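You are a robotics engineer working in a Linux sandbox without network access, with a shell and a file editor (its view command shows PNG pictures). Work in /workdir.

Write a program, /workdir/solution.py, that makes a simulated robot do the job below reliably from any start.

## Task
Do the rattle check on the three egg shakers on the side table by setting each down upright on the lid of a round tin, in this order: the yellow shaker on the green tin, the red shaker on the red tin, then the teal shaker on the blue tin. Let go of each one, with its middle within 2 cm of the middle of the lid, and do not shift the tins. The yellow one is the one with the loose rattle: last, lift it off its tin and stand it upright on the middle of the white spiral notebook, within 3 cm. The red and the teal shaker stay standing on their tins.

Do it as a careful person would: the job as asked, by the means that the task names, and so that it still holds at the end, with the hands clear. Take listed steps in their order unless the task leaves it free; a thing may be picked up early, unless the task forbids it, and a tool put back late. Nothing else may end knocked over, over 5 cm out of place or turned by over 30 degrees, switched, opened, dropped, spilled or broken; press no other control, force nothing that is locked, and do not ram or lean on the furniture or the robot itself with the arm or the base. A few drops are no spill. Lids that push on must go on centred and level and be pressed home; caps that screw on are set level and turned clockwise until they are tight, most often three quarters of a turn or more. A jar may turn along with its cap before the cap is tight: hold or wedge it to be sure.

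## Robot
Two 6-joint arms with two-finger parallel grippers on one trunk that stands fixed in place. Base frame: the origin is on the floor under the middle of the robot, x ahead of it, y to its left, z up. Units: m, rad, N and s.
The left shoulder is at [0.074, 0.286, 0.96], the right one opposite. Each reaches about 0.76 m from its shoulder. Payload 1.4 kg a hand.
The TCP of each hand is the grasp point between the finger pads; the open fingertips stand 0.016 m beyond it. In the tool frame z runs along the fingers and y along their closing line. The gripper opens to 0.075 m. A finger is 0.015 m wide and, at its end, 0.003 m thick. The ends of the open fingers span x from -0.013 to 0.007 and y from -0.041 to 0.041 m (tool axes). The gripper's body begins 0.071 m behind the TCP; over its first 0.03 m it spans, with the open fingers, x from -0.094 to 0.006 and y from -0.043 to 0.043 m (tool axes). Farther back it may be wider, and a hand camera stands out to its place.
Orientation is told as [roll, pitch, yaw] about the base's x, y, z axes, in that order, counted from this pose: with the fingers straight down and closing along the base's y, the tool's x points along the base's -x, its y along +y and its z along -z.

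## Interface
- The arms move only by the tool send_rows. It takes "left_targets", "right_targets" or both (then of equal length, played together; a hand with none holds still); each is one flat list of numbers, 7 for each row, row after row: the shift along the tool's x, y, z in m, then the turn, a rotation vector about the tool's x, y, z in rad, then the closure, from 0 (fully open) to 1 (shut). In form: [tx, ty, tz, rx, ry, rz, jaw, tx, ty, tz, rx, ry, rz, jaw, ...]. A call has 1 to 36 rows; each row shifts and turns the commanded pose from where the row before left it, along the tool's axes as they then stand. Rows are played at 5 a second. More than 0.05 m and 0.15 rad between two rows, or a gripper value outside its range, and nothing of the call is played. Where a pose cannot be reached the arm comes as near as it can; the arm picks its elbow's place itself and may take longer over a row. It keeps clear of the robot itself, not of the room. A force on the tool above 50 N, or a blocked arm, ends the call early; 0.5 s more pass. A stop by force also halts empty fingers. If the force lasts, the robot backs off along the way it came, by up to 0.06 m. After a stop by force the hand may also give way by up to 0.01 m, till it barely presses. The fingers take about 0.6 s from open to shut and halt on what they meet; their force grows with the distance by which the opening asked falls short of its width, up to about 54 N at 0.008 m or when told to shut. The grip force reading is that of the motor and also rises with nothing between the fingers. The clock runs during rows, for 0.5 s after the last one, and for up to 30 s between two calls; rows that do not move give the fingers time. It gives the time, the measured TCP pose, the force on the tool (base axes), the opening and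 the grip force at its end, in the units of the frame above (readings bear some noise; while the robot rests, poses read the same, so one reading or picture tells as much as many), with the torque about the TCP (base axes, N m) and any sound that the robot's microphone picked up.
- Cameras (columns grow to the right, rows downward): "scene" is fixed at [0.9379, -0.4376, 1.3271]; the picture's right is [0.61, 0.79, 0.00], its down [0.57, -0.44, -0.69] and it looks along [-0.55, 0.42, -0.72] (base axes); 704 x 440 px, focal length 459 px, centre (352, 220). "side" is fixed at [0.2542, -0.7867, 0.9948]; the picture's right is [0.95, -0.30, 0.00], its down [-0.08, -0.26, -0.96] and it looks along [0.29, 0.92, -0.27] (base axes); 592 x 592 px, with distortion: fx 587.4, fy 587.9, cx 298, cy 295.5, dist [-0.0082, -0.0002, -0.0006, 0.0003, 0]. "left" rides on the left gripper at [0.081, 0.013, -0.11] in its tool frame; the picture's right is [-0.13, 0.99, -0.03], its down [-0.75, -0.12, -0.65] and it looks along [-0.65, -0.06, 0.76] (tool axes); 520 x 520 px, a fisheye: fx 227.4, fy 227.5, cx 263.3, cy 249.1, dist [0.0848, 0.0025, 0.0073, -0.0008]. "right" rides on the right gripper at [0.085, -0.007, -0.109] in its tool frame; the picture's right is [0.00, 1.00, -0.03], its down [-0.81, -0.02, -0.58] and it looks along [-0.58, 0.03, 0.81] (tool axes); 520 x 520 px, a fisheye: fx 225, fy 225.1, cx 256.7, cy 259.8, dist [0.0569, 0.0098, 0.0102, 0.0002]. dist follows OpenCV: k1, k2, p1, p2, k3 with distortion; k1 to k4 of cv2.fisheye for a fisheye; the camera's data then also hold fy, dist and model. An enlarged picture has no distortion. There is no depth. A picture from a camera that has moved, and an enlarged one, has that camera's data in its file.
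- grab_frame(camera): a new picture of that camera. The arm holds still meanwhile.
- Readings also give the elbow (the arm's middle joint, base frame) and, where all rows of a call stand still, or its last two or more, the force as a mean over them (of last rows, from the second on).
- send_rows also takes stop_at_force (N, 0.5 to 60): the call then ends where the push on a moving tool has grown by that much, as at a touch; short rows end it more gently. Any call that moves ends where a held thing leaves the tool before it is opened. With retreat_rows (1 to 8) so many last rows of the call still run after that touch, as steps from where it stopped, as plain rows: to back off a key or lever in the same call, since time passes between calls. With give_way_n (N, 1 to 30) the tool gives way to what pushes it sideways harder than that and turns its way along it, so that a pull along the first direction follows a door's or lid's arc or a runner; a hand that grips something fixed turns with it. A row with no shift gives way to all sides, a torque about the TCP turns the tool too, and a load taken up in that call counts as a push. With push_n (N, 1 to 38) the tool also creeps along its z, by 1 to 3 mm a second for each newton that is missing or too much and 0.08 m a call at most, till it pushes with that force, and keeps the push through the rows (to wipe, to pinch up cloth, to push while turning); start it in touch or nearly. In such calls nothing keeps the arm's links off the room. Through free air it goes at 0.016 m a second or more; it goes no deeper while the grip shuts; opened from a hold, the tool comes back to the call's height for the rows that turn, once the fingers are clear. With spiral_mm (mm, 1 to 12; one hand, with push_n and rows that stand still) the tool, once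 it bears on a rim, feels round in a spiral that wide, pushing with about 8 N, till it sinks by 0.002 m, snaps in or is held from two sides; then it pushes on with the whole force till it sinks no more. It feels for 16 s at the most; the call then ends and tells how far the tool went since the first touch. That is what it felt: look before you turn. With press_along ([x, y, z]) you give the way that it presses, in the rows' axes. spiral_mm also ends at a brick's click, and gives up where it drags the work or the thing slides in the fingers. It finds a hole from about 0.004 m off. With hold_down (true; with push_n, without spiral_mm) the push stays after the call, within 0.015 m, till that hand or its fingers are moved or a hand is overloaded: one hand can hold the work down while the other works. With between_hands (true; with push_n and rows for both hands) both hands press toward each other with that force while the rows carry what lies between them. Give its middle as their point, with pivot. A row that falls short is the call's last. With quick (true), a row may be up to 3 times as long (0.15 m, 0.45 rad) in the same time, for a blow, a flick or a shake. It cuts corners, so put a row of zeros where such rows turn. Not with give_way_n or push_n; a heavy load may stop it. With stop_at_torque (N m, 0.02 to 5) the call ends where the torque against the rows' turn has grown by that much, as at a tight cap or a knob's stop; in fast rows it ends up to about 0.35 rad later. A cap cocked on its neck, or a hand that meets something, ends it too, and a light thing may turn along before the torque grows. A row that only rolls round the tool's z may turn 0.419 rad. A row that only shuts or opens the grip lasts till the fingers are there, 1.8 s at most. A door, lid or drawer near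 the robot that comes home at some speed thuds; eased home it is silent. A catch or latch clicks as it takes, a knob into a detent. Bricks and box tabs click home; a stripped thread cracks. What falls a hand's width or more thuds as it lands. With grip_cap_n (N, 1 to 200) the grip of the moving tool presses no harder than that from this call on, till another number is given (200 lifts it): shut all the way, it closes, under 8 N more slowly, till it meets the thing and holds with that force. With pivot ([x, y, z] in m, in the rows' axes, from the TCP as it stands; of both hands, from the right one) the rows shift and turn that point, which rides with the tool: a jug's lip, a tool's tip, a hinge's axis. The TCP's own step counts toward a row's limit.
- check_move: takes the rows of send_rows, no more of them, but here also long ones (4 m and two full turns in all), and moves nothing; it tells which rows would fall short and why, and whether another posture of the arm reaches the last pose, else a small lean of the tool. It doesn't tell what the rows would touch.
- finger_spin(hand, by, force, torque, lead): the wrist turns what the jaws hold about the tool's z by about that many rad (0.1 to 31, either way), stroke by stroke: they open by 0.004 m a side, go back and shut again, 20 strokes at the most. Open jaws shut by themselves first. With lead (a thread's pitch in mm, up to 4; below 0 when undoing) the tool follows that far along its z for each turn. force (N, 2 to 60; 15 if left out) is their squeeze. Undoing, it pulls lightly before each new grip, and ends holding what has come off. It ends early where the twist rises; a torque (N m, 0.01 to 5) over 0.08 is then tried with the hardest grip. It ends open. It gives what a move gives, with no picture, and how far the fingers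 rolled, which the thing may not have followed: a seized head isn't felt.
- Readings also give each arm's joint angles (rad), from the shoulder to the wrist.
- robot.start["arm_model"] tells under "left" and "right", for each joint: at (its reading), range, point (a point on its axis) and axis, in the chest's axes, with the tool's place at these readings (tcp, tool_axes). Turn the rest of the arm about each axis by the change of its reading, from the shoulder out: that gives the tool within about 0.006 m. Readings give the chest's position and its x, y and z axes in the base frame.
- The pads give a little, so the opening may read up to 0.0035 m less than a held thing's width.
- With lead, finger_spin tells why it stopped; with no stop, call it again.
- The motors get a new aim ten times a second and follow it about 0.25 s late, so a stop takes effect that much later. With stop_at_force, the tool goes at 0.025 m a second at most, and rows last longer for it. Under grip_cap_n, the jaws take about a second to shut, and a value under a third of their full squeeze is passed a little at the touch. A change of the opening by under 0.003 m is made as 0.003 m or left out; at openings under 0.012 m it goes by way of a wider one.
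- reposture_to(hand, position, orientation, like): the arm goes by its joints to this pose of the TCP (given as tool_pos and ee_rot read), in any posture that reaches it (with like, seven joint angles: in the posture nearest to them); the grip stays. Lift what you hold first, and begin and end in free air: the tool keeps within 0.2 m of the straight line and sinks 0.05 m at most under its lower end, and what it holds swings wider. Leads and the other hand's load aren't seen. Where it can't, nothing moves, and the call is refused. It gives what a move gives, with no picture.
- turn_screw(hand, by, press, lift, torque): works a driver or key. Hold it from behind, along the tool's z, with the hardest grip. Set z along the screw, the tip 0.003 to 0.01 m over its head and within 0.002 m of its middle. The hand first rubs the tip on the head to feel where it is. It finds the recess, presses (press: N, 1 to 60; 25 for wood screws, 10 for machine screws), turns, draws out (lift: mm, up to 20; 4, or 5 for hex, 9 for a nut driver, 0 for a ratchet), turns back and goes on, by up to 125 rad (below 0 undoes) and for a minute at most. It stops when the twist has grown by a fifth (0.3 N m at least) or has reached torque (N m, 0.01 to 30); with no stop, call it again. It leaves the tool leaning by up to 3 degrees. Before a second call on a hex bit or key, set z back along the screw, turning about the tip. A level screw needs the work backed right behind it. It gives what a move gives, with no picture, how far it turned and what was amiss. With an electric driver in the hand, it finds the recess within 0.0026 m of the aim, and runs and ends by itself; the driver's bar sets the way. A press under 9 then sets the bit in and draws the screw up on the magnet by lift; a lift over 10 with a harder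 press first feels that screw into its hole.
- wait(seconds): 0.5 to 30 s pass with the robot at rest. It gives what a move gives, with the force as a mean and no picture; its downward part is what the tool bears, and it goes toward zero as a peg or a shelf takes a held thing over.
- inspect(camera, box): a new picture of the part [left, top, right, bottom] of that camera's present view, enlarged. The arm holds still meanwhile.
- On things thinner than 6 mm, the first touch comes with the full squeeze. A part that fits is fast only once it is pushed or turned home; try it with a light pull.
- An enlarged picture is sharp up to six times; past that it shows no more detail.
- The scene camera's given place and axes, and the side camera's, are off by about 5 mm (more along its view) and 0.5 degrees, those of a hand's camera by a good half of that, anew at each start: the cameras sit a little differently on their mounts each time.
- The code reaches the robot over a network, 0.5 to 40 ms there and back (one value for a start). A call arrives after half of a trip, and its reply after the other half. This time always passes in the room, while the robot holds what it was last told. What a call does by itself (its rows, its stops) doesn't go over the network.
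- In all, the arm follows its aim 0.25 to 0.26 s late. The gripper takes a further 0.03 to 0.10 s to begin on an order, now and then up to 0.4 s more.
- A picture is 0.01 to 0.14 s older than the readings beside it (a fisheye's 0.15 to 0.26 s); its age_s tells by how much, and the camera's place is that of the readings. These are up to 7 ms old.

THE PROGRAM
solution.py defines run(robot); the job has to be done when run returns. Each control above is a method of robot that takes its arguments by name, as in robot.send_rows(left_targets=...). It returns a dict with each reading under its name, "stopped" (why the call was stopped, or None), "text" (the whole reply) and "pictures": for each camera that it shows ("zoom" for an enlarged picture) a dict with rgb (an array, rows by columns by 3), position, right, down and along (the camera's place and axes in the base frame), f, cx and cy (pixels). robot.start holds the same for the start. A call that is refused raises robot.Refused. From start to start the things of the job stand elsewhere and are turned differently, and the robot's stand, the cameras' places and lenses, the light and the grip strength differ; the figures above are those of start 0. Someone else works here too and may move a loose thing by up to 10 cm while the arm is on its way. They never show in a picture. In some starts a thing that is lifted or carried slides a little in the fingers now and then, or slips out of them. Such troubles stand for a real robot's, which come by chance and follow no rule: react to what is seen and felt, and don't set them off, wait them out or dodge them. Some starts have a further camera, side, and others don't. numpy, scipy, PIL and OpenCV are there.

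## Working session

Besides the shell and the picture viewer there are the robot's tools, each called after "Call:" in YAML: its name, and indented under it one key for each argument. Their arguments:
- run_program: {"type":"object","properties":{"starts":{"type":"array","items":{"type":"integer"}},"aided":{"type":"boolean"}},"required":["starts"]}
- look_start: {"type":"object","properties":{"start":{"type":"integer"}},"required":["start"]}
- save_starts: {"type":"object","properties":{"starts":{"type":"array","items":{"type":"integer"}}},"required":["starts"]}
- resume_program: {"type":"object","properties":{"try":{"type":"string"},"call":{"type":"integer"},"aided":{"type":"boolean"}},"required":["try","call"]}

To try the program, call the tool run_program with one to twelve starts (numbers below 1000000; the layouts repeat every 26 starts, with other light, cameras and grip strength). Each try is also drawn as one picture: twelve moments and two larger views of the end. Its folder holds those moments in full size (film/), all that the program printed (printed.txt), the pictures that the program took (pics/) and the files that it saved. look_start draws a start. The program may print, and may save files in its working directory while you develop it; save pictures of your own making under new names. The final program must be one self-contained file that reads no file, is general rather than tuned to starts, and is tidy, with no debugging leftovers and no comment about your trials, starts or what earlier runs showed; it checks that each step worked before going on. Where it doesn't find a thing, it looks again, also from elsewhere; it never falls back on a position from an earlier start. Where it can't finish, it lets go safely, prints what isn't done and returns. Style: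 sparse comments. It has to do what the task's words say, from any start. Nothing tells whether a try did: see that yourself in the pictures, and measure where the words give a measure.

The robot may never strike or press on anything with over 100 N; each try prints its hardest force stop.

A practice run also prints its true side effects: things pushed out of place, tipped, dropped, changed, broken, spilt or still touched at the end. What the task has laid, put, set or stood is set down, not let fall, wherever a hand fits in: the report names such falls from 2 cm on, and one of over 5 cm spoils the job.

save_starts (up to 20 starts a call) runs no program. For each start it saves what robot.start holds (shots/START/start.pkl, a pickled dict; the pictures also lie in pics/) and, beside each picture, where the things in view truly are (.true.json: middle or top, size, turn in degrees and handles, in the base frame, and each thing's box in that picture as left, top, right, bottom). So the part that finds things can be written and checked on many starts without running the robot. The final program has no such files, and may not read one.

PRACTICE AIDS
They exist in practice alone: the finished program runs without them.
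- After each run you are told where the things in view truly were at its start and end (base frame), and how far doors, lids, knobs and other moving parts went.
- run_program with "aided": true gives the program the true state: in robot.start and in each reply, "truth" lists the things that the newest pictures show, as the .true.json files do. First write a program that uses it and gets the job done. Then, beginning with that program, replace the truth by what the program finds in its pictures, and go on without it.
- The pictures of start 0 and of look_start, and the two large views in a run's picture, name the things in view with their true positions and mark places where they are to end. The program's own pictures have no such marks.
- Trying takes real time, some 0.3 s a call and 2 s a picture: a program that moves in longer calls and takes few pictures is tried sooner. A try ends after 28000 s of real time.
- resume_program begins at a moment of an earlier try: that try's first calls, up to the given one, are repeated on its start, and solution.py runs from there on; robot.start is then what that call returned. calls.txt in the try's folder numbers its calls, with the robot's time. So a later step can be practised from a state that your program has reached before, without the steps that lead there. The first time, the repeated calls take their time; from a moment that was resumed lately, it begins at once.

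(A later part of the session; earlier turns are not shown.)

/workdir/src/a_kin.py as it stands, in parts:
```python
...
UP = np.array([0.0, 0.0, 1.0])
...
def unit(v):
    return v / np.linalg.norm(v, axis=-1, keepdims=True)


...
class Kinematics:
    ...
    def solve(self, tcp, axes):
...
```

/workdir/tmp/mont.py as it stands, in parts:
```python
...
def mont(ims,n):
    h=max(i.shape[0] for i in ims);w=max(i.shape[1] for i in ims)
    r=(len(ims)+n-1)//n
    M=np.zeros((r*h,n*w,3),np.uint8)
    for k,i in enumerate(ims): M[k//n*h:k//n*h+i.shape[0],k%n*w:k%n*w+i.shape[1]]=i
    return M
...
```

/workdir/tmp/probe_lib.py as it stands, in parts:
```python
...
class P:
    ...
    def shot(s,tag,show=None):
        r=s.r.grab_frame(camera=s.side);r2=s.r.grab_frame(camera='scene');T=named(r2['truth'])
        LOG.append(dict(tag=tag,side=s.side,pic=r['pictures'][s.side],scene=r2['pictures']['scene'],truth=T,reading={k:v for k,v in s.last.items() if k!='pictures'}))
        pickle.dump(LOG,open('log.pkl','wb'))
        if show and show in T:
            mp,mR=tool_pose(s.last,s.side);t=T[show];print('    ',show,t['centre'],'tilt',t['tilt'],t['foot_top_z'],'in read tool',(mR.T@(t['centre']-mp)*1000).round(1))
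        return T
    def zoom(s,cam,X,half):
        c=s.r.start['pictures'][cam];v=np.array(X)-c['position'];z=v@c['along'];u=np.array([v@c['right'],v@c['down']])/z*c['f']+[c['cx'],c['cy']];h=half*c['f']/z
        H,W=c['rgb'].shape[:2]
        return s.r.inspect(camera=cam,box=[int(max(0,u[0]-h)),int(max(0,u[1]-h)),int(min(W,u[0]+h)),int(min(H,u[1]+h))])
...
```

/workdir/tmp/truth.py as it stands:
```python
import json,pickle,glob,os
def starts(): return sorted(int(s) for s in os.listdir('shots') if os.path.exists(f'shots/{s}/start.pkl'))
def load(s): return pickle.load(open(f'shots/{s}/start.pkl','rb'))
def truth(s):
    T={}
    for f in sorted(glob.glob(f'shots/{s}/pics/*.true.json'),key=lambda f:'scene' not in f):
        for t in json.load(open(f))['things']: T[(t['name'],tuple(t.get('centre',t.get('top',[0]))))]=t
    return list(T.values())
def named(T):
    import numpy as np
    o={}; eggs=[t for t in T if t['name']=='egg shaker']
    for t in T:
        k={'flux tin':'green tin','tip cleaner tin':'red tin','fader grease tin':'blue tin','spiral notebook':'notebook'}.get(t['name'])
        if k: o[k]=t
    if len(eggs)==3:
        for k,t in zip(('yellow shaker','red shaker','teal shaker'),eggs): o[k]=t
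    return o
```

View /workdir/tmp/a.png

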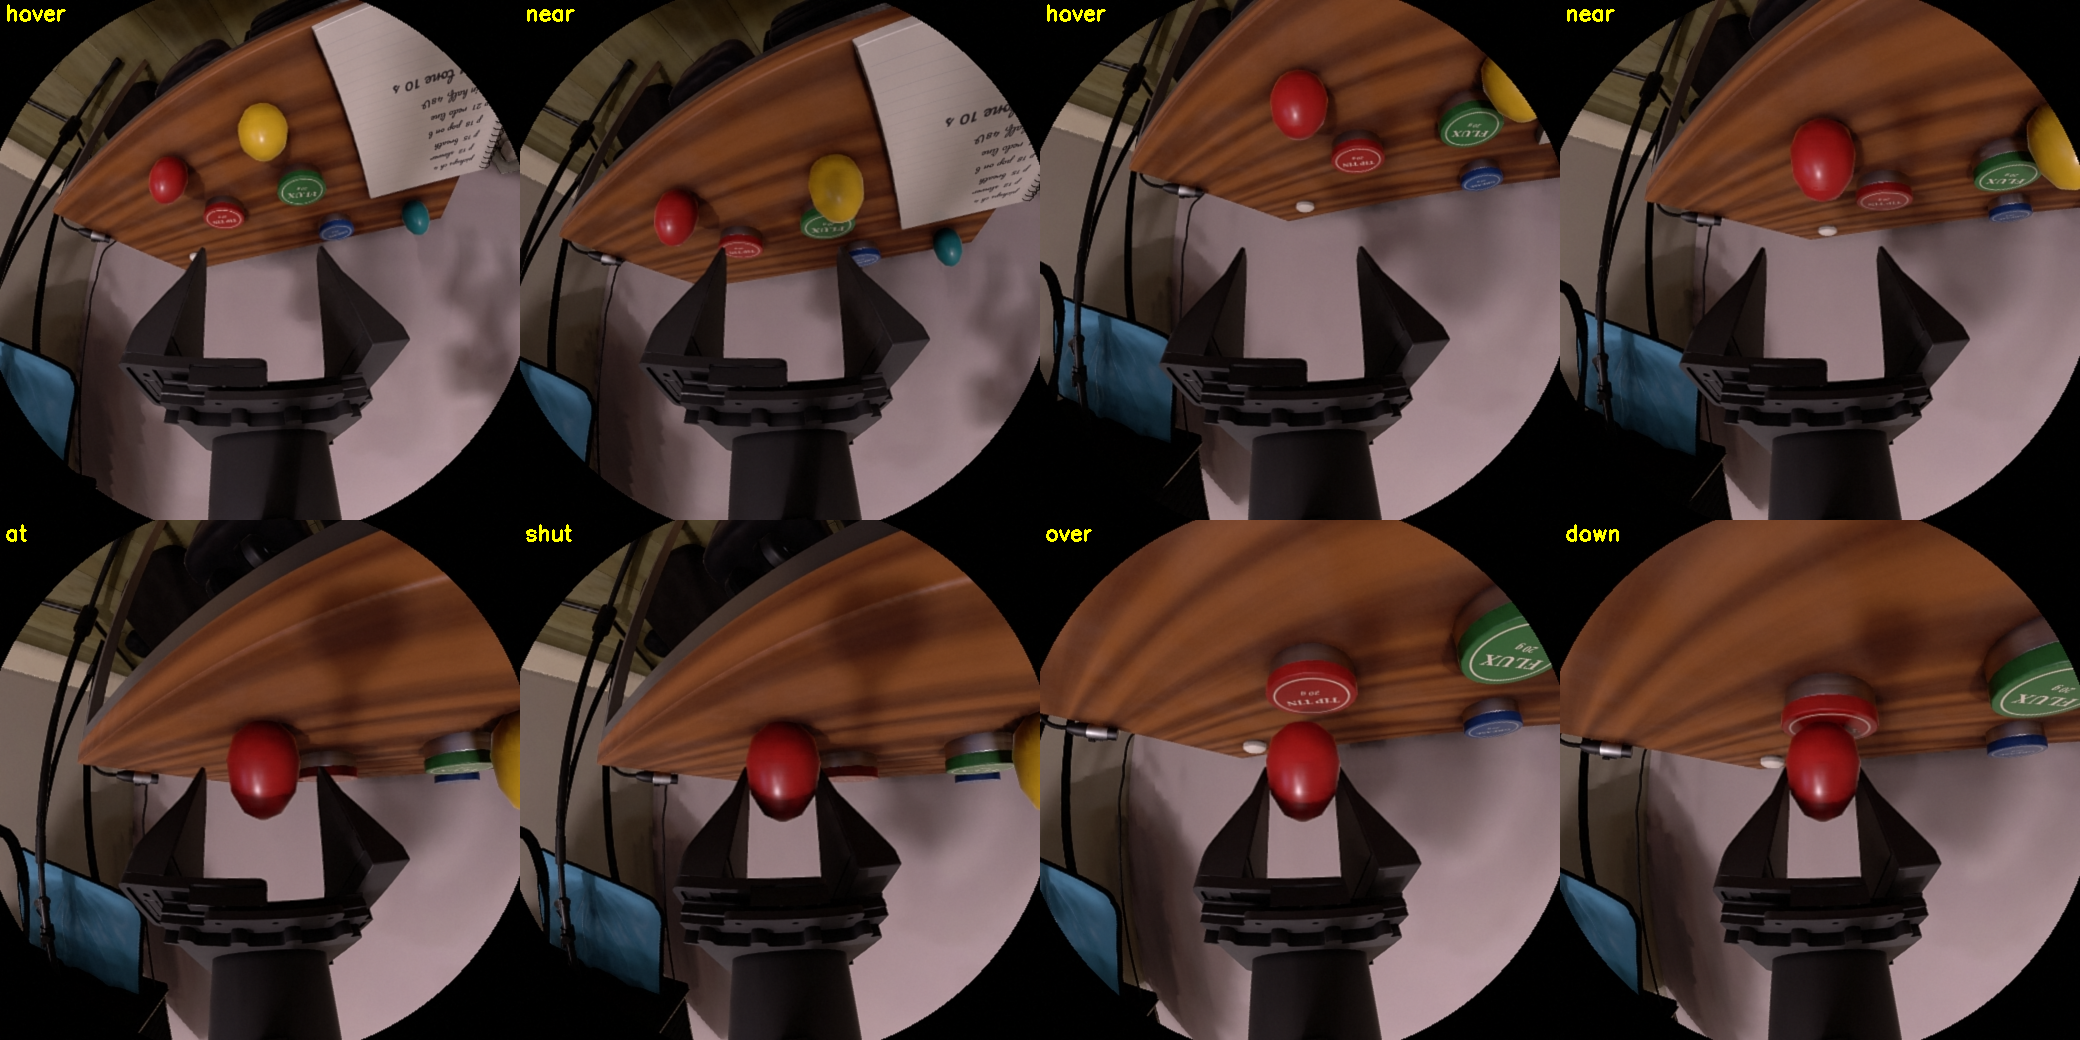

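```bash
cd /workdir; cat > tmp/col.py <<'E'
import sys; sys.path[:0]=['tmp','src']
from truth import *; from a_kin import *
S={}
for s in starts():
    d=load(s);T=named(truth(s))
    for cam in ('scene','side'):
        c=d['pictures'][cam];hsv=cv2.cvtColor(c['rgb'].astype(np.float32)/255,cv2.COLOR_RGB2HSV)
        vis={tuple(t.get('centre',[0])):t for t in json.load(open(f'shots/{s}/pics/000_{cam}.true.json'))['things']}
        def px(X):
            v=np.array(X)-c['position'];return (np.array([v@c['right'],v@c['down']])/(v@c['along'])*c['f']+[c['cx'],c['cy']]).astype(int),c['f']/(v@c['along'])
        def put(n,X,r):
            (u,v),k=px(X);r=max(2,int(r*k));a=hsv[max(0,v-r):v+r,max(0,u-r):u+r].reshape(-1,3)
            if len(a)<9:return
            a[:,0]=(a[:,0]+60)%360-60
            if 'tin' in n:a=a[a[:,1]>np.median(a[:,1])]
            S.setdefault(n,[]).append(np.median(a,0))
        for n,t in T.items():
            if tuple(t['centre']) in vis: put(n,np.array(t['centre'])+[0,0,0.008*('tin' in n)],0.012 if n!='notebook' else 0.04)
        X=(np.array(T['red tin']['centre'])+T['red shaker']['centre'])/2;X[2]=T['red tin']['foot_top_z'][0];put('wood',X,0.015)
np.set_printoptions(precision=2,suppress=True,linewidth=200)
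for n,a in S.items():
    a=np.array(a);print(n.ljust(14),len(a),*[np.nanpercentile(a[:,i],[0,5,50,95,100]) for i in range(3)])
E
python3 tmp/col.py; python3 -c "
import sys; sys.path[:0]=['tmp','src']
from truth import *; from mont import *
ims=[]
for s,c in [(6,'left'),(6,'right'),(18,'left'),(32,'right'),(3,'left'),(4,'right'),(19,'left'),(23,'right'),(1,'side'),(6,'side'),(18,'side'),(16,'side')]:
    im=cv2.resize(load(s)['pictures'][c]['rgb'][...,::-1],(480,480));cv2.putText(im,f'{s} {c}',(5,20),0,.7,(0,255,255),2);ims.append(im)
cv2.imwrite('tmp/a.png',mont(ims,4))"
```

```text
green tin      68 [  4.29  54.77 107.43 123.6  133.17] [0.14 0.38 0.53 0.79 0.86] [0.12 0.16 0.3  0.42 0.65]
red tin        68 [-2.31 -0.22  6.17 10.7  11.63] [0.64 0.71 0.85 0.95 1.  ] [0.26 0.31 0.51 0.62 0.64]
blue tin       68 [ 32.73 212.39 219.86 228.32 244.62] [0.3  0.34 0.61 0.75 0.78] [0.22 0.23 0.34 0.45 0.47]
notebook       68 [  2.5    5.87  30.    51.05 114.  ] [0.06 0.1  0.2  0.31 0.34] [0.23 0.34 0.58 0.72 0.8 ]
yellow shaker  68 [35.17 37.78 44.18 50.36 57.25] [0.65 0.72 0.89 0.99 1.  ] [0.34 0.41 0.57 0.83 0.9 ]
red shaker     68 [-6.43 -2.93  4.88 10.37 11.07] [0.66 0.71 0.87 0.99 1.  ] [0.25 0.3  0.53 0.7  0.76]
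teal shaker    68 [-30.   171.55 184.47 194.11 198.9 ] [0.1  0.54 0.69 0.78 0.82] [0.15 0.2  0.34 0.45 0.49]
wood           68 [-0.57  5.07 23.08 28.51 33.04] [0.43 0.69 0.8  0.91 0.95] [0.09 0.21 0.35 0.53 0.67]
```

View /workdir/tmp/a.png

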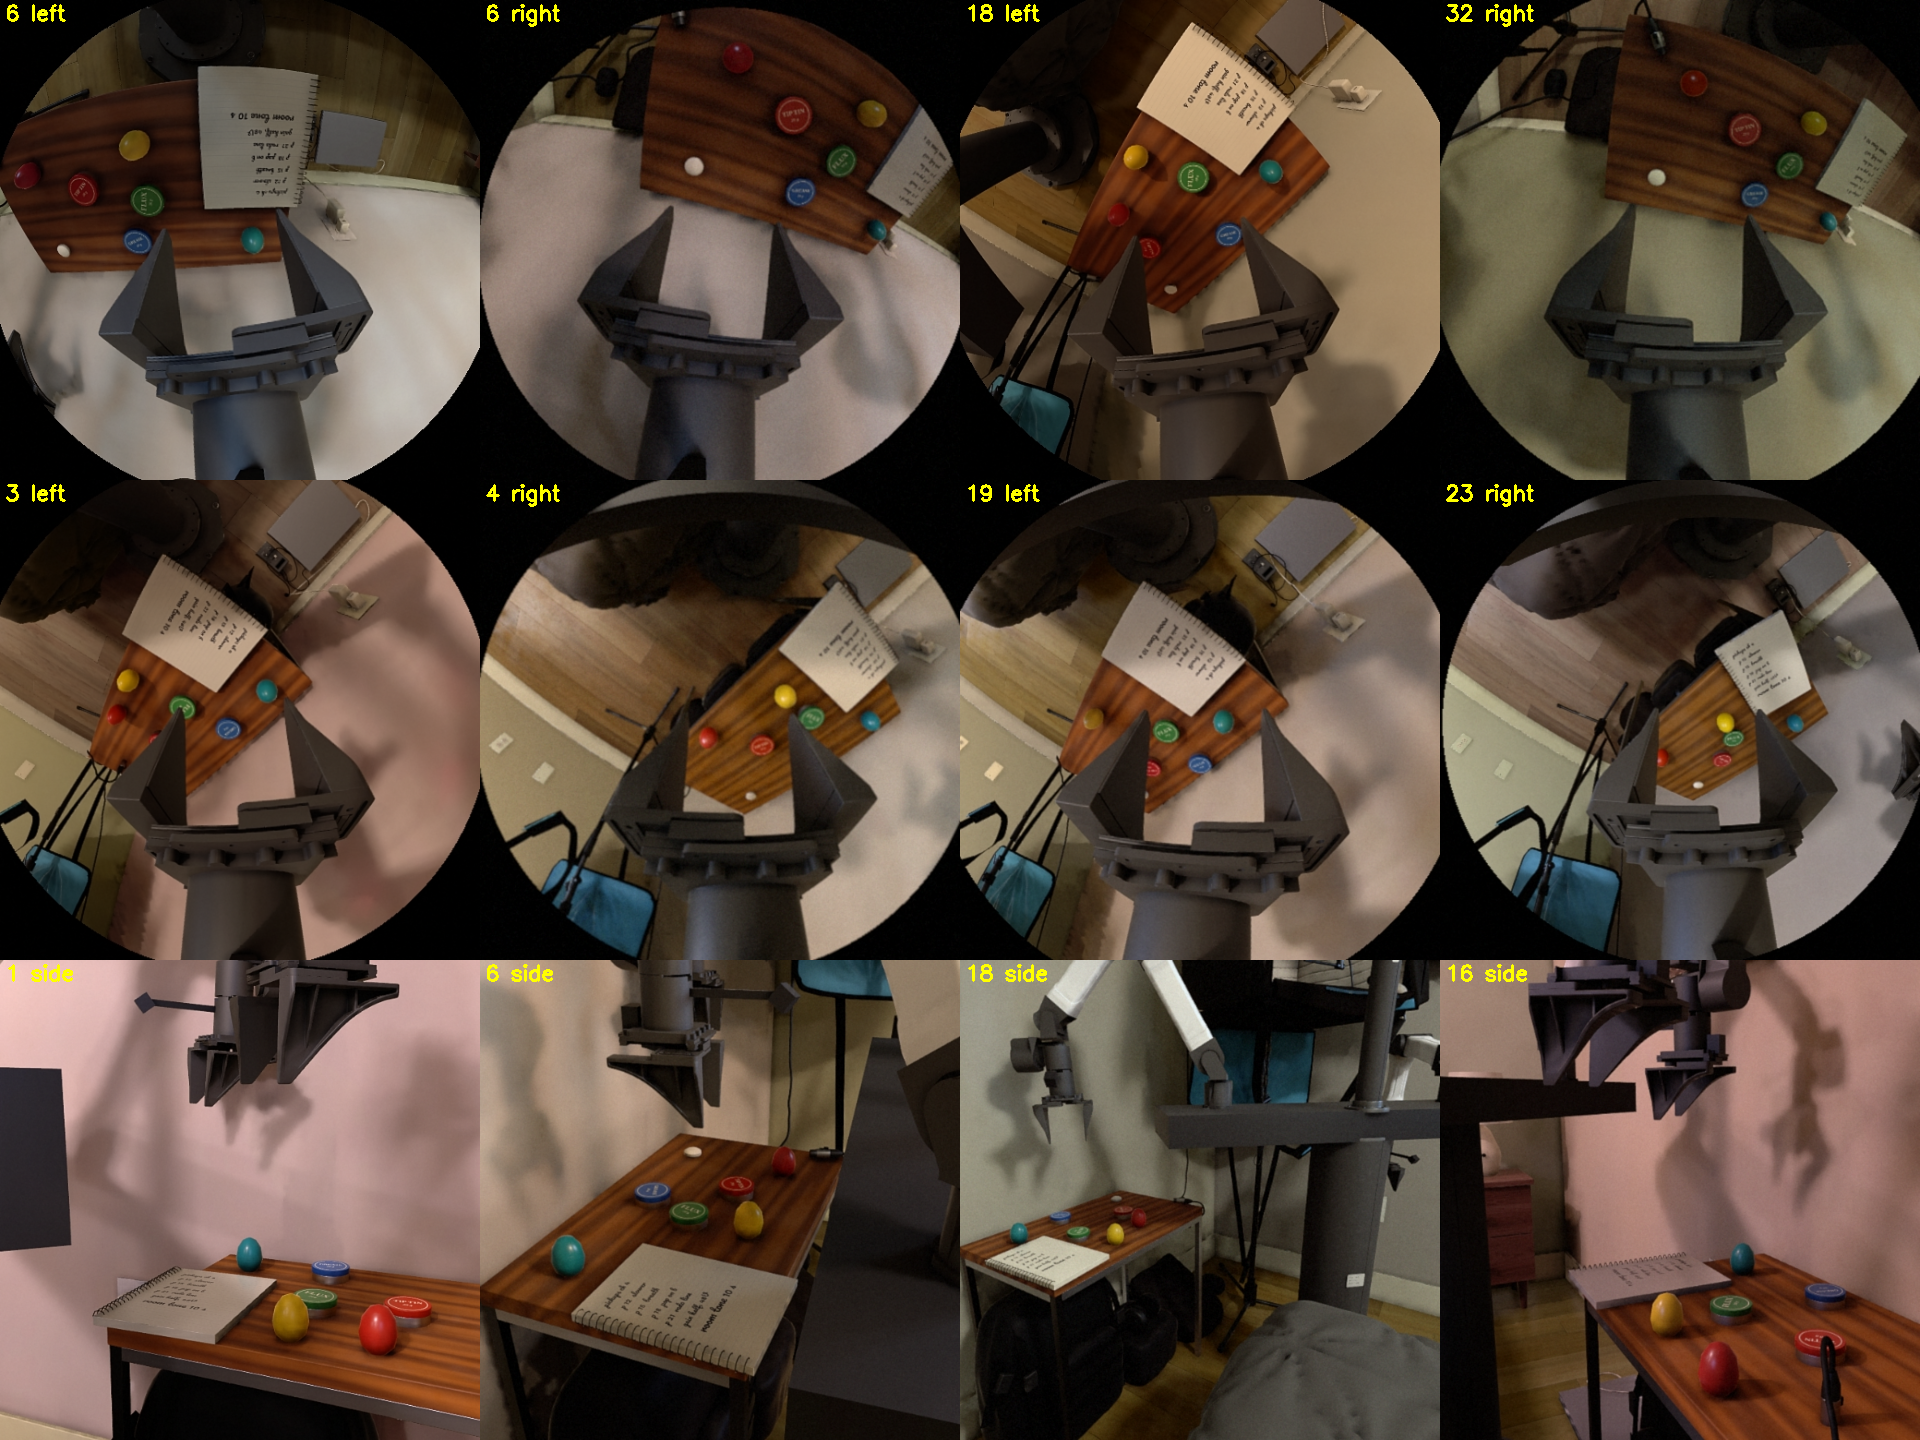

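```bash
cd /workdir; python3 -c "
import sys; sys.path[:0]=['tmp','src']
from truth import *
for s in starts():
    if s<26:
        T=named(truth(s)); print(s,[T[n]['size'][::2] for n in ('yellow shaker','red shaker','teal shaker','green tin','red tin','blue tin')] if s in(6,23) else (T['red shaker']['size'][::2],T['red tin']['size'][::2]),T['notebook']['size'],T['notebook']['foot_top_z'][0])
" | awk '{printf "%s; ", $0}'; echo
cat > tmp/prof2.py <<'E'
import cv2,numpy as np,json
from scipy.optimize import least_squares
c=json.load(open('runs/003_start0/pics/001_zoom.json'))
R=np.array([c['right'],c['down'],c['along']]); C=np.array(c['position'])
def proj(X):
    Y=(X-C)@R.T; return Y[:,:2]/Y[:,2:]*c['f']+[c['cx'],c['cy']]
def ray(u): 
    v=np.r_[(np.array(u)-[c['cx'],c['cy']])/c['f'],1]@R; return v/np.linalg.norm(v)
# silhouette corners read off the enlarged crop
V=[((300,800),(497,808)),((163,692),(636,712)),((111,485),(694,496)),((152,260),(663,283)),((283,90),(535,98))]
D=np.linalg.norm((np.array([0.517,-0.203])-C[:2]))
for a,b in V:
    a,b=[ray(np.array(x)/2.5+[60,180]) for x in (a,b)]
    A,B=[C+x*D/np.linalg.norm(x[:2]) for x in (a,b)]
    print('r %.4f z %.4f'%(np.linalg.norm(A-B)/2,(A+B)[2]/2))
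im=cv2.imread('runs/003_start0/pics/001_zoom.png')
cv2.imwrite('tmp/a.png',cv2.resize(im[100:340,250:570],None,fx=3,fy=3))
E
python3 tmp/prof2.py
```

```text
0 ([0.047, 0.059], [0.064, 0.023]) [0.178, 0.242, 0.013] 0.624; 1 ([0.043, 0.055], [0.058, 0.021]) [0.164, 0.222, 0.012] 0.567; 2 ([0.045, 0.058], [0.062, 0.023]) [0.173, 0.234, 0.012] 0.601; 3 ([0.047, 0.06], [0.064, 0.023]) [0.179, 0.243, 0.013] 0.627; 4 ([0.046, 0.059], [0.063, 0.023]) [0.177, 0.241, 0.013] 0.626; 5 ([0.042, 0.054], [0.057, 0.021]) [0.161, 0.218, 0.011] 0.561; 6 [[0.046, 0.058], [0.046, 0.058], [0.046, 0.058], [0.063, 0.023], [0.063, 0.023], [0.063, 0.023]] [0.175, 0.238, 0.013] 0.608; 7 ([0.045, 0.058], [0.062, 0.023]) [0.173, 0.235, 0.012] 0.608; 8 ([0.042, 0.053], [0.057, 0.021]) [0.159, 0.216, 0.011] 0.561; 10 ([0.045, 0.057], [0.061, 0.023]) [0.172, 0.234, 0.012] 0.593; 11 ([0.046, 0.059], [0.063, 0.023]) [0.176, 0.239, 0.013] 0.613; 12 ([0.047, 0.06], [0.065, 0.024]) [0.181, 0.246, 0.013] 0.623; 13 ([0.047, 0.06], [0.065, 0.024]) [0.181, 0.245, 0.013] 0.638; 14 ([0.043, 0.055], [0.058, 0.021]) [0.164, 0.222, 0.012] 0.571; 15 ([0.047, 0.06], [0.064, 0.024]) [0.18, 0.245, 0.013] 0.618; 16 ([0.041, 0.052], [0.056, 0.021]) [0.157, 0.213, 0.011] 0.543; 17 ([0.042, 0.054], [0.057, 0.021]) [0.161, 0.218, 0.011] 0.558; 18 ([0.041, 0.052], [0.056, 0.02]) [0.156, 0.212, 0.011] 0.536; 19 ([0.046, 0.058], [0.062, 0.023]) [0.175, 0.237, 0.012] 0.609; 20 ([0.042, 0.053], [0.057, 0.021]) [0.158, 0.215, 0.011] 0.549; 21 ([0.047, 0.06], [0.064, 0.024]) [0.18, 0.244, 0.013] 0.618; 22 ([0.043, 0.054], [0.058, 0.021]) [0.163, 0.221, 0.012] 0.559; 23 [[0.046, 0.058], [0.046, 0.058], [0.046, 0.058], [0.062, 0.023], [0.062, 0.023], [0.062, 0.023]] [0.174, 0.237, 0.012] 0.612; 24 ([0.042, 0.053], [0.057, 0.021])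 [0.16, 0.218, 0.011] 0.554; 25 ([0.046, 0.059], [0.063, 0.023]) [0.176, 0.239, 0.013] 0.607; 
r 0.0081 z 0.6193
r 0.0193 z 0.6288
r 0.0236 z 0.6481
r 0.0205 z 0.6677
r 0.0100 z 0.6833
```

View /workdir/tmp/a.png

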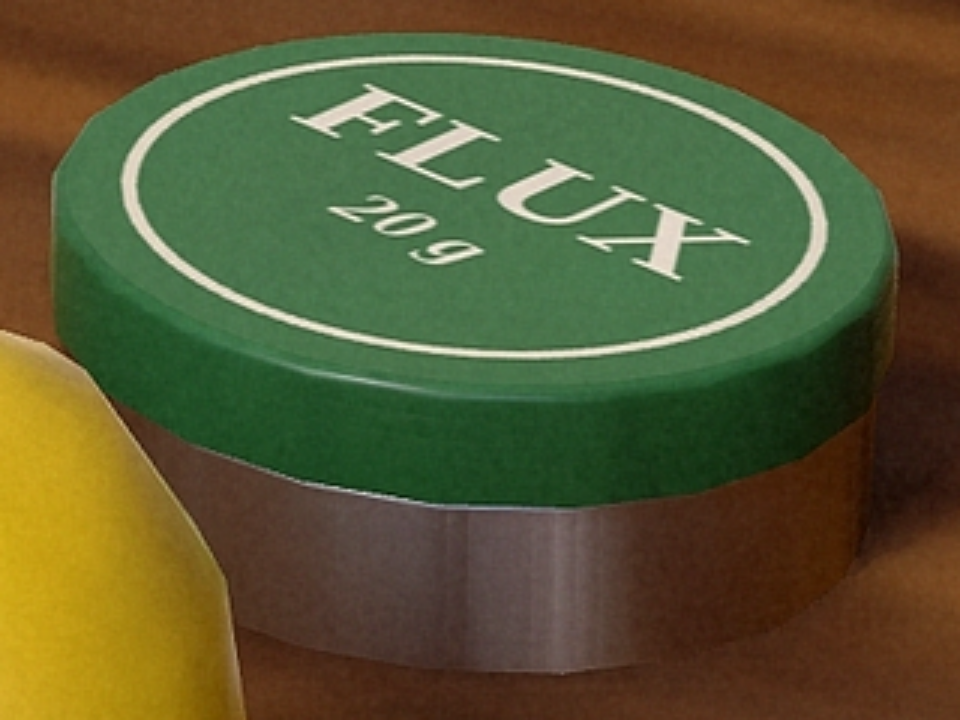

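```bash
cd /workdir; cat > src/b_vision.py <<'E'


# Shapes at scale 1, as (radius, height) rings about a shaker's middle and a lid's top.
EGG_RADIUS, EGG_HEIGHT = 0.022, 0.056
TIN_RADIUS, TIN_HEIGHT = 0.030, 0.022
BOOK_SIZE = np.array([0.163, 0.228, 0.012])
EGG_RINGS = [(0.009, -0.028), (0.0189, -0.0188), (0.022, -0.0035), (0.0197, 0.0128),
             (0.0105, 0.026), (0.001, 0.028)]
LID_RINGS = [(0.0298, -0.009), (0.0298, -0.001), (0.029, 0.0)]
HUES = {"red": (-25, 14), "yellow": (33, 68), "green": (80, 155), "teal": (158, 205), "blue": (203, 260)}
EGGS = ["yellow shaker", "red shaker", "teal shaker"]
TINS = ["green tin", "red tin", "blue tin"]
BOOK = "notebook"


def frame_about(axis, hint):
    """Rows: a first direction square to hint, a second one toward hint, and axis."""
    first = np.cross(hint, axis)
    if np.linalg.norm(first) < 1e-4:
        first = np.cross(np.eye(3)[np.argmin(np.abs(axis))], axis)
    first = unit(first)
    return np.array([first, np.cross(axis, first), axis])


def ring_points(rings, axis, count=32):
    angle = np.linspace(0, 2 * np.pi, count, endpoint=False)
    points = [np.c_[r * np.cos(angle), r * np.sin(angle), np.full(count, z)] for r, z in rings]
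    return np.concatenate(points) @ frame_about(axis, axis)


def hue_sat_val(rgb):
    flat = np.ascontiguousarray(rgb, np.float32).reshape(-1, 1, 3)
    hue, sat, val = np.moveaxis(cv2.cvtColor(flat, cv2.COLOR_RGB2HSV).reshape(rgb.shape), -1, 0)
    return (hue + 60) % 360 - 60, sat, val


def colour_match(rgb, colour, wood_hue):
    """0 to 1 for each pixel. Red and yellow are told from the wood by the wood's own hue."""
    hue, sat, val = hue_sat_val(rgb)
    low, high = HUES[colour]
    if colour == "red":
        low, high, soft, least = -45, wood_hue - 9, 5, 0.50
    elif colour == "yellow":
        low, high, soft, least = wood_hue + 8, 74, 5, 0.52
    else:
        low, high, soft, least = low - 10, high + 5, 12, 0.24
    inside = np.clip(0.5 + np.minimum(hue - low, high - hue) / soft, 0, 1)
    return inside * np.clip(0.5 + (sat - least) / 0.12, 0, 1) * np.clip((sat * val - 5) / 6, 0, 1)


class View:
    """One picture with its lens. Points are in the camera's own axes."""

    def __init__(self, picture):
        self.rgb = cv2.GaussianBlur(np.asarray(picture["rgb"], np.float32), (0, 0), 0.7)
        self.size = np.array(self.rgb.shape[1::-1])
        self.position = np.array(picture["position"], float)
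        axes = np.array([picture["right"], picture["down"], picture["along"]], float).T
        self.axes = Rotation.from_matrix(axes).as_matrix()
        self.f = np.array([picture["f"], picture.get("fy", picture["f"])], float)
        self.centre = np.array([picture["cx"], picture["cy"]]) - 0.5
        self.fisheye = picture.get("model") == "fisheye"
        self.dist = np.r_[picture.get("dist", []), np.zeros(5)][:5]

    def bend(self, angle):
        return angle * np.polyval(np.r_[self.dist[3::-1], 1], angle**2)

    def pixels(self, points):
        flat, depth = points[..., :2], points[..., 2:]
        if self.fisheye:
            off = np.linalg.norm(flat, axis=-1, keepdims=True) + 1e-12
            return flat / off * self.bend(np.arctan2(off, depth)) * self.f + self.centre
        flat = flat / np.maximum(depth, 1e-3)
        return flat * self.stretch(flat) * self.f + self.centre

    def stretch(self, flat):
        square = np.minimum(np.sum(flat**2, -1, keepdims=True), 1.5)
        return np.polyval([self.dist[4], self.dist[1], self.dist[0], 1], square)

    def rays(self, pixels):
        seen = (np.asarray(pixels, float) - self.centre) / self.f
        if self.fisheye:
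            off = np.linalg.norm(seen, axis=-1, keepdims=True) + 1e-12
            table = np.linspace(0, 1.7, 200)
            angle = np.interp(off, self.bend(table), table)
            return np.concatenate([seen / off * np.sin(angle), np.cos(angle)], -1)
        flat = seen
        for _ in range(4):
            flat = seen / self.stretch(flat)
        return unit(np.concatenate([flat, np.ones_like(flat[..., :1])], -1))

    def shows(self, points, border=2):
        pixels = self.pixels(points)
        inside = np.all((pixels > border) & (pixels < self.size - 1 - border), -1)
        return inside & (unit(points)[..., 2] > 0.42)

    def sample(self, points):
        pixels = np.clip(self.pixels(points), -10, 5000).astype(np.float32)
        grid = pixels.reshape(len(pixels), -1, 2)
        return cv2.remap(self.rgb, grid, None, cv2.INTER_LINEAR).reshape(points.shape)


def wood_hue_in(rgb, fallback=23.0):
    hue, sat, val = hue_sat_val(rgb)
    wood = (hue > 10) & (hue < 37) & (sat > 0.55) & (val > 25)
    if wood.mean() < 0.02:
        return fallback
    order = np.argsort(hue[wood])
    weight = np.cumsum(((sat * val)[wood] ** 2)[order])
    return float(hue[wood][order][np.searchsorted(weight, weight[-1] / 2)])


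def blob_seeds(view, name):
    """Rough places, at scale 1, of the blobs that have the thing's colour."""
    radius = EGG_RADIUS if name in EGGS else TIN_RADIUS
    colour = name.split()[0]
    smooth = cv2.GaussianBlur(view.rgb, (0, 0), 1.0)
    wood_hue = wood_hue_in(smooth[::3, ::3])
    seeds = []
    for shift in {"red": (-3, 1), "yellow": (2, 7)}.get(colour, (0,)):
        mask = (colour_match(smooth, colour, wood_hue + shift) > 0.6).astype(np.uint8)
        mask = cv2.morphologyEx(mask, cv2.MORPH_CLOSE, np.ones((3, 3) if name in EGGS else (5, 5)))
        mask = cv2.morphologyEx(mask, cv2.MORPH_OPEN, np.ones((3, 3)))
        blobs = cv2.findContours(mask, cv2.RETR_EXTERNAL, cv2.CHAIN_APPROX_NONE)[0]
        for blob in sorted(blobs, key=cv2.contourArea, reverse=True)[:12]:
            area = cv2.contourArea(blob)
            if area < 50 or area < 0.6 * cv2.contourArea(cv2.convexHull(blob)):
                continue
            rim = view.rays(cv2.convexHull(blob)[:, 0])
            frame = frame_about(unit(rim.mean(0)), UP)
            flat = rim @ frame.T
            middle, size = cv2.minEnclosingCircle((1000 * flat[:, :2] / flat[:, 2:]).astype(np.float32))
            size *= 0.00085 if name in EGGS else 0.00103
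            found = [(unit(np.r_[middle, 1000] @ frame), size)]
            if name in EGGS:
                x, y, w, h = cv2.boundingRect(blob)
                filled = cv2.drawContours(np.zeros((h + 2, w + 2), np.uint8), [blob], 0, 1, -1, offset=(1 - x, 1 - y))
                _, width, _, (u, v) = cv2.minMaxLoc(cv2.distanceTransform(filled, cv2.DIST_L2, 5))
                here, beside = view.rays([[x + u - 1, y + v - 1], [x + u - 1 + width, y + v - 1]])
                found.append((here, 1.03 * np.linalg.norm(here - beside)))
            for ray, size in found:
                seed = ray * radius / size
                if 0.06 < radius / size < 2.6 and not any(alike(seed, s, 0.3 * radius, 0.12) for s in seeds):
                    seeds.append(seed)
    return seeds


def alike(a, b, across, deeper):
    far_a, far_b = np.linalg.norm(a), np.linalg.norm(b)
    return np.linalg.norm(a / far_a - b / far_b) * far_a < across and abs(np.log(far_a / far_b)) < deeper


class Outline:
    """A thing's outline in a view: fitted to the colours first, then to the edges."""

    COUNT = 56

    def __init__(self, view, name, place, axis):
        self.view, self.name, self.colour = view, name, name.split()[0]
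        self.place, self.axis = np.array(place, float), axis
        self.radius = EGG_RADIUS if name in EGGS else TIN_RADIUS
        self.body = ring_points(EGG_RINGS if name in EGGS else LID_RINGS, axis)
        self.support = self.purity = self.print = self.match = 0.0
        self.trace()
        around = view.sample(self.lift(self.points[:, None] * np.linspace(1.5, 3, 6)[:, None]))
        self.wood_hue = wood_hue_in(around, None) or wood_hue_in(view.rgb[::6, ::6])
        if self.fit_colours(0.5) > 0.2 and self.fit_colours(0.18) > 0.25:
            for _ in range(3):
                self.fit_edges()
            self.judge_inside()

    def trace(self):
        self.far = np.linalg.norm(self.place)
        self.frame = frame_about(self.place / self.far, self.axis)
        flat = (self.place + self.body) @ self.frame.T
        flat = flat[:, :2] / np.maximum(flat[:, 2:], 0.01) * self.far
        hull = flat[cv2.convexHull((flat * 1000).astype(np.float32), returnPoints=False)[:, 0]]
        hull = np.r_[hull, hull[:1]]
        length = np.r_[0, np.cumsum(np.linalg.norm(np.diff(hull, axis=0), axis=1))]
        at = np.linspace(0, length[-1], self.COUNT, endpoint=False)
        self.points = np.c_[np.interp(at, length, hull[:, 0]), np.interp(at, length, hull[:, 1])]
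        normals = unit(np.roll(self.points, -1, 0) - np.roll(self.points, 1, 0))[:, ::-1] * [1, -1]
        self.normals = normals * np.sign(np.sum(normals * self.points))
        self.design = np.c_[self.normals, np.sum(self.normals * self.points, 1) / self.radius]
        ends = self.view.pixels(self.lift(np.array([[0, 0], [0.001, 0], [0, 0.001]])))
        self.pixel = 0.001 / max(np.linalg.norm(ends[1:] - ends[0], axis=1).mean(), 1e-3)

    def lift(self, flat):
        return self.place + flat @ self.frame[:2]

    def across(self, offsets):
        points = self.lift(self.points[:, None] + offsets[:, None] * self.normals[:, None])
        return self.view.sample(points), self.view.shows(points)

    def shift(self, change):
        self.place = self.lift(change[:2]) / (1 + change[2] / self.radius)
        self.trace()

    def fit_colours(self, scope):
        step = scope * self.radius / 8
        band = int(np.clip(round(max(0.14 * self.radius, 2 * self.pixel) / step), 2, 14))
        rgb, seen = self.across(np.arange(-20 - band, 21 + band) * step)
        total = np.cumsum(colour_match(rgb, self.colour, self.wood_hue), 1) / band
        drop = 2 * total[:, band:-band] - total[:, :-2 * band] - total[:, 2 * band:]
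        drop = np.maximum(drop, -0.2) * seen[:, 2 * band:]
        moves = np.mgrid[-8:9, -8:9, -5:6].reshape(3, -1).T
        index = np.clip(np.floor(moves @ self.design.T).astype(int) + 20, 0, 40)
        score = drop[np.arange(self.COUNT), index].mean(1)
        self.shift(moves[np.argmax(score)] * step)
        self.match = score.max()
        return self.match

    def fit_edges(self):
        grain = max(self.pixel, 0.02 * self.radius)
        scope = max(2.2 * grain, 0.09 * self.radius)
        offsets = np.arange(-scope - grain, scope + 1.1 * grain, grain / 3)
        rgb, seen = self.across(offsets)
        inner = self.across(-scope * np.array([0.8, 1.2, 1.7]))[0]
        own = colour_match(inner, self.colour, self.wood_hue).max(1)
        contrast = unit(rgb[:, -4:].mean(1) - rgb[:, 2:6].mean(1) + 1e-6)
        slope = np.sum((rgb[:, 4:] - rgb[:, :-4]) * contrast[:, None], 2)
        offsets = offsets[2:-2]
        peak = np.argmax(slope * np.exp(-0.5 * (offsets / (1.2 * scope)) ** 2), 1)
        strength = slope[np.arange(self.COUNT), peak]
        usable = (own > 0.4) & seen.all(1) & (strength > 3) & (np.abs(offsets[peak]) < scope)
        miss, change = offsets[peak], np.zeros(3)
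        for width in (2.0, 1.2, 0.8, 0.6, 0.6):
            error = (miss - self.design @ change) / grain
            weight = usable * np.minimum(strength / 10, 1) / (1 + (error / width) ** 2) ** 2
            normal = self.design.T @ (self.design * weight[:, None]) + 0.05 * np.eye(3)
            change = np.linalg.solve(normal, self.design.T @ (weight * miss))
        self.support = np.mean(usable * np.exp(-0.5 * (error / 0.9) ** 2))
        spread = np.linalg.inv(normal) * (1.2 * grain) ** 2
        self.spread = spread + np.diag([0.0004, 0.0004, 0.007 * self.radius + 0.25 * self.pixel]) ** 2
        self.shift(change)

    def judge_inside(self):
        middle = self.points.mean(0)
        points = self.lift(middle + (self.points - middle)[:, None] * np.sqrt(np.linspace(0.02, 0.75, 14))[:, None])
        rgb = self.view.sample(points)
        self.purity = colour_match(rgb, self.colour, self.wood_hue).mean()
        outside = self.across(np.array([0.2, 0.35]) * self.radius + self.pixel)[0]
        self.spill = colour_match(outside, self.colour, self.wood_hue).mean()
        pale = rgb.min(-1) / (np.median(rgb.max(-1)) + 5)
        self.print = np.percentile(np.abs(pale[:, 2:] + pale[:, :-2] - 2 * pale[:, 1:-1]), 75)
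        hue, sat, val = hue_sat_val(rgb)
        self.hue, self.sat, self.val = np.median(hue), np.percentile(sat, 70), np.median(val)
E
cat > tmp/ev1.py <<'E'
import sys,time; sys.path[:0]=['tmp']
from truth import *
exec(open('src/a_kin.py').read()+open('src/b_vision.py').read())
np.set_printoptions(precision=3,suppress=True,linewidth=200)
rows=[];t0=time.time()
for s in starts():
    d=load(s);T=named(truth(s));sc=T['notebook']['size'][1]/0.228
    for cam,pic in d['pictures'].items():
        v=View(pic);up=v.axes.T@UP
        L={n:v.axes.T@(np.array(T[n]['centre'])+[0,0,0.011*sc*(n in TINS)]-v.position)/sc for n in EGGS+TINS}
        for n in EGGS+TINS:
            for sd in blob_seeds(v,n):
                o=Outline(v,n,sd,up)
                if o.support==0: continue
                lim=0.03 if cam in('scene','side') else 0.16
                cands=[m for m in L if m.split()[0]==o.colour]
                ang={m:np.linalg.norm(unit(L[m])-unit(o.place)) for m in cands};m=min(ang,key=ang.get)
                rows.append(dict(s=s,cam=cam,n=n,what=m if ang[m]<lim else 'none',rel=o.far/np.linalg.norm(L[n])-1,px=o.radius/o.pixel,uv=v.pixels(o.place),poly=v.pixels(o.lift(o.points)),**{k:getattr(o,k) for k in 'support purity print match hue sat val spill wood_hue'.split()}))
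print(time.time()-t0);pickle.dump(rows,open('tmp/rows.pkl','wb'))
for n in EGGS+TINS:
    best={}
    for r in rows:
        if r['n']==n and r['what']==n and r['support']>best.get((r['s'],r['cam']),{'support':0})['support']: best[r['s'],r['cam']]=r
    for lab,R in (('true',list(best.values())),('other',[r for r in rows if r['n']==n and r['what'] not in(n,'none') and r['support']>.4]),('none',[r for r in rows if r['n']==n and r['what']=='none' and r['support']>.4])):
        if R: print(n,lab,len(R),*[k[:3]+str(np.percentile([r[k] for r in R],[2,10,50,90,98]).round(2 if k!='rel' else 3)) for k in ('support','match','purity','print')+(('rel',) if lab=='true' else ('sat',))])
E
python3 tmp/ev1.py
```

```text
26.85229802131653
yellow shaker true 133 sup[0.72 0.83 0.96 0.98 0.98] mat[0.54 0.64 0.8  0.88 0.89] pur[0.86 0.94 0.98 1.   1.  ] pri[0.   0.01 0.01 0.01 0.02] rel[-0.018 -0.009  0.003  0.022  0.059]
yellow shaker none 155 sup[0.42 0.47 0.59 0.73 0.8 ] mat[0.25 0.27 0.34 0.47 0.55] pur[0.5  0.65 0.88 0.98 1.  ] pri[0.   0.   0.01 0.02 0.04] sat[0.54 0.57 0.64 0.78 0.94]
red shaker true 131 sup[0.65 0.83 0.92 0.96 0.97] mat[0.46 0.6  0.71 0.81 0.83] pur[0.85 0.93 0.97 1.   1.  ] pri[0.   0.01 0.01 0.02 0.02] rel[-0.023 -0.003  0.021  0.051  0.072]
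red shaker other 169 sup[0.42 0.48 0.67 0.83 0.87] mat[0.26 0.3  0.44 0.62 0.71] pur[0.64 0.73 0.95 1.   1.  ] pri[0.01 0.01 0.03 0.11 0.15] sat[0.68 0.74 0.81 0.91 0.96]
red shaker none 71 sup[0.41 0.43 0.51 0.66 0.74] mat[0.25 0.27 0.31 0.4  0.45] pur[0.32 0.41 0.66 0.88 0.97] pri[0.   0.   0.01 0.02 0.05] sat[0.54 0.57 0.66 0.92 0.95]
teal shaker true 134 sup[0.81 0.88 0.95 0.97 0.98] mat[0.74 0.81 0.88 0.91 0.93] pur[0.91 0.96 1.   1.   1.  ] pri[0.01 0.02 0.02 0.02 0.03] rel[-0.002  0.006  0.03   0.048  0.064]
teal shaker none 141 sup[0.41 0.44 0.57 0.78 0.83] mat[0.26 0.31 0.41 0.56 0.59] pur[0.56 0.67 0.96 1.   1.  ] pri[0.   0.   0.01 0.05 0.07] sat[0.33 0.37 0.47 0.63 0.66]
green tin true 123 sup[0.37 0.53 0.86 0.95 0.96] mat[0.36 0.53 0.83 0.89 0.92] pur[0.29 0.58 0.98 1.   1.  ] pri[0.02 0.02 0.05 0.12 0.14] rel[-0.013  0.015  0.101  0.16   0.193]
red tin true 116 sup[0.36 0.55 0.83 0.95 0.98] mat[0.29 0.44 0.71 0.82 0.84] pur[0.29 0.8  0.97 1.   1.  ] pri[0.01 0.02 0.04 0.12 0.15] rel[-0.241 -0.014  0.045  0.153  1.136]
red tin other 134 sup[0.43 0.47 0.69 0.83 0.97] mat[0.28 0.37 0.48 0.58 0.69] pur[0.45 0.62 0.97 1.   1.  ] pri[0.   0.   0.01 0.02 0.02] sat[0.78 0.82 0.94 0.99 1.  ]
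red tin none 23 sup[0.41 0.41 0.53 0.66 0.75] mat[0.26 0.27 0.32 0.46 0.47] pur[0.35 0.39 0.64 0.85 0.86] pri[0.   0.   0.01 0.02 0.03] sat[0.55 0.58 0.63 0.92 0.96]
blue tin true 121 sup[0.39 0.63 0.88 0.94 0.96] mat[0.42 0.54 0.77 0.87 0.89] pur[0.34 0.56 0.94 1.   1.  ] pri[0.01 0.02 0.04 0.1  0.13] rel[-0.047  0.007  0.066  0.142  0.223]
blue tin none 74 sup[0.41 0.44 0.59 0.78 0.81] mat[0.27 0.29 0.43 0.57 0.63] pur[0.46 0.57 0.76 0.95 0.99] pri[0.   0.   0.01 0.04 0.06] sat[0.28 0.31 0.44 0.77 0.89]
```

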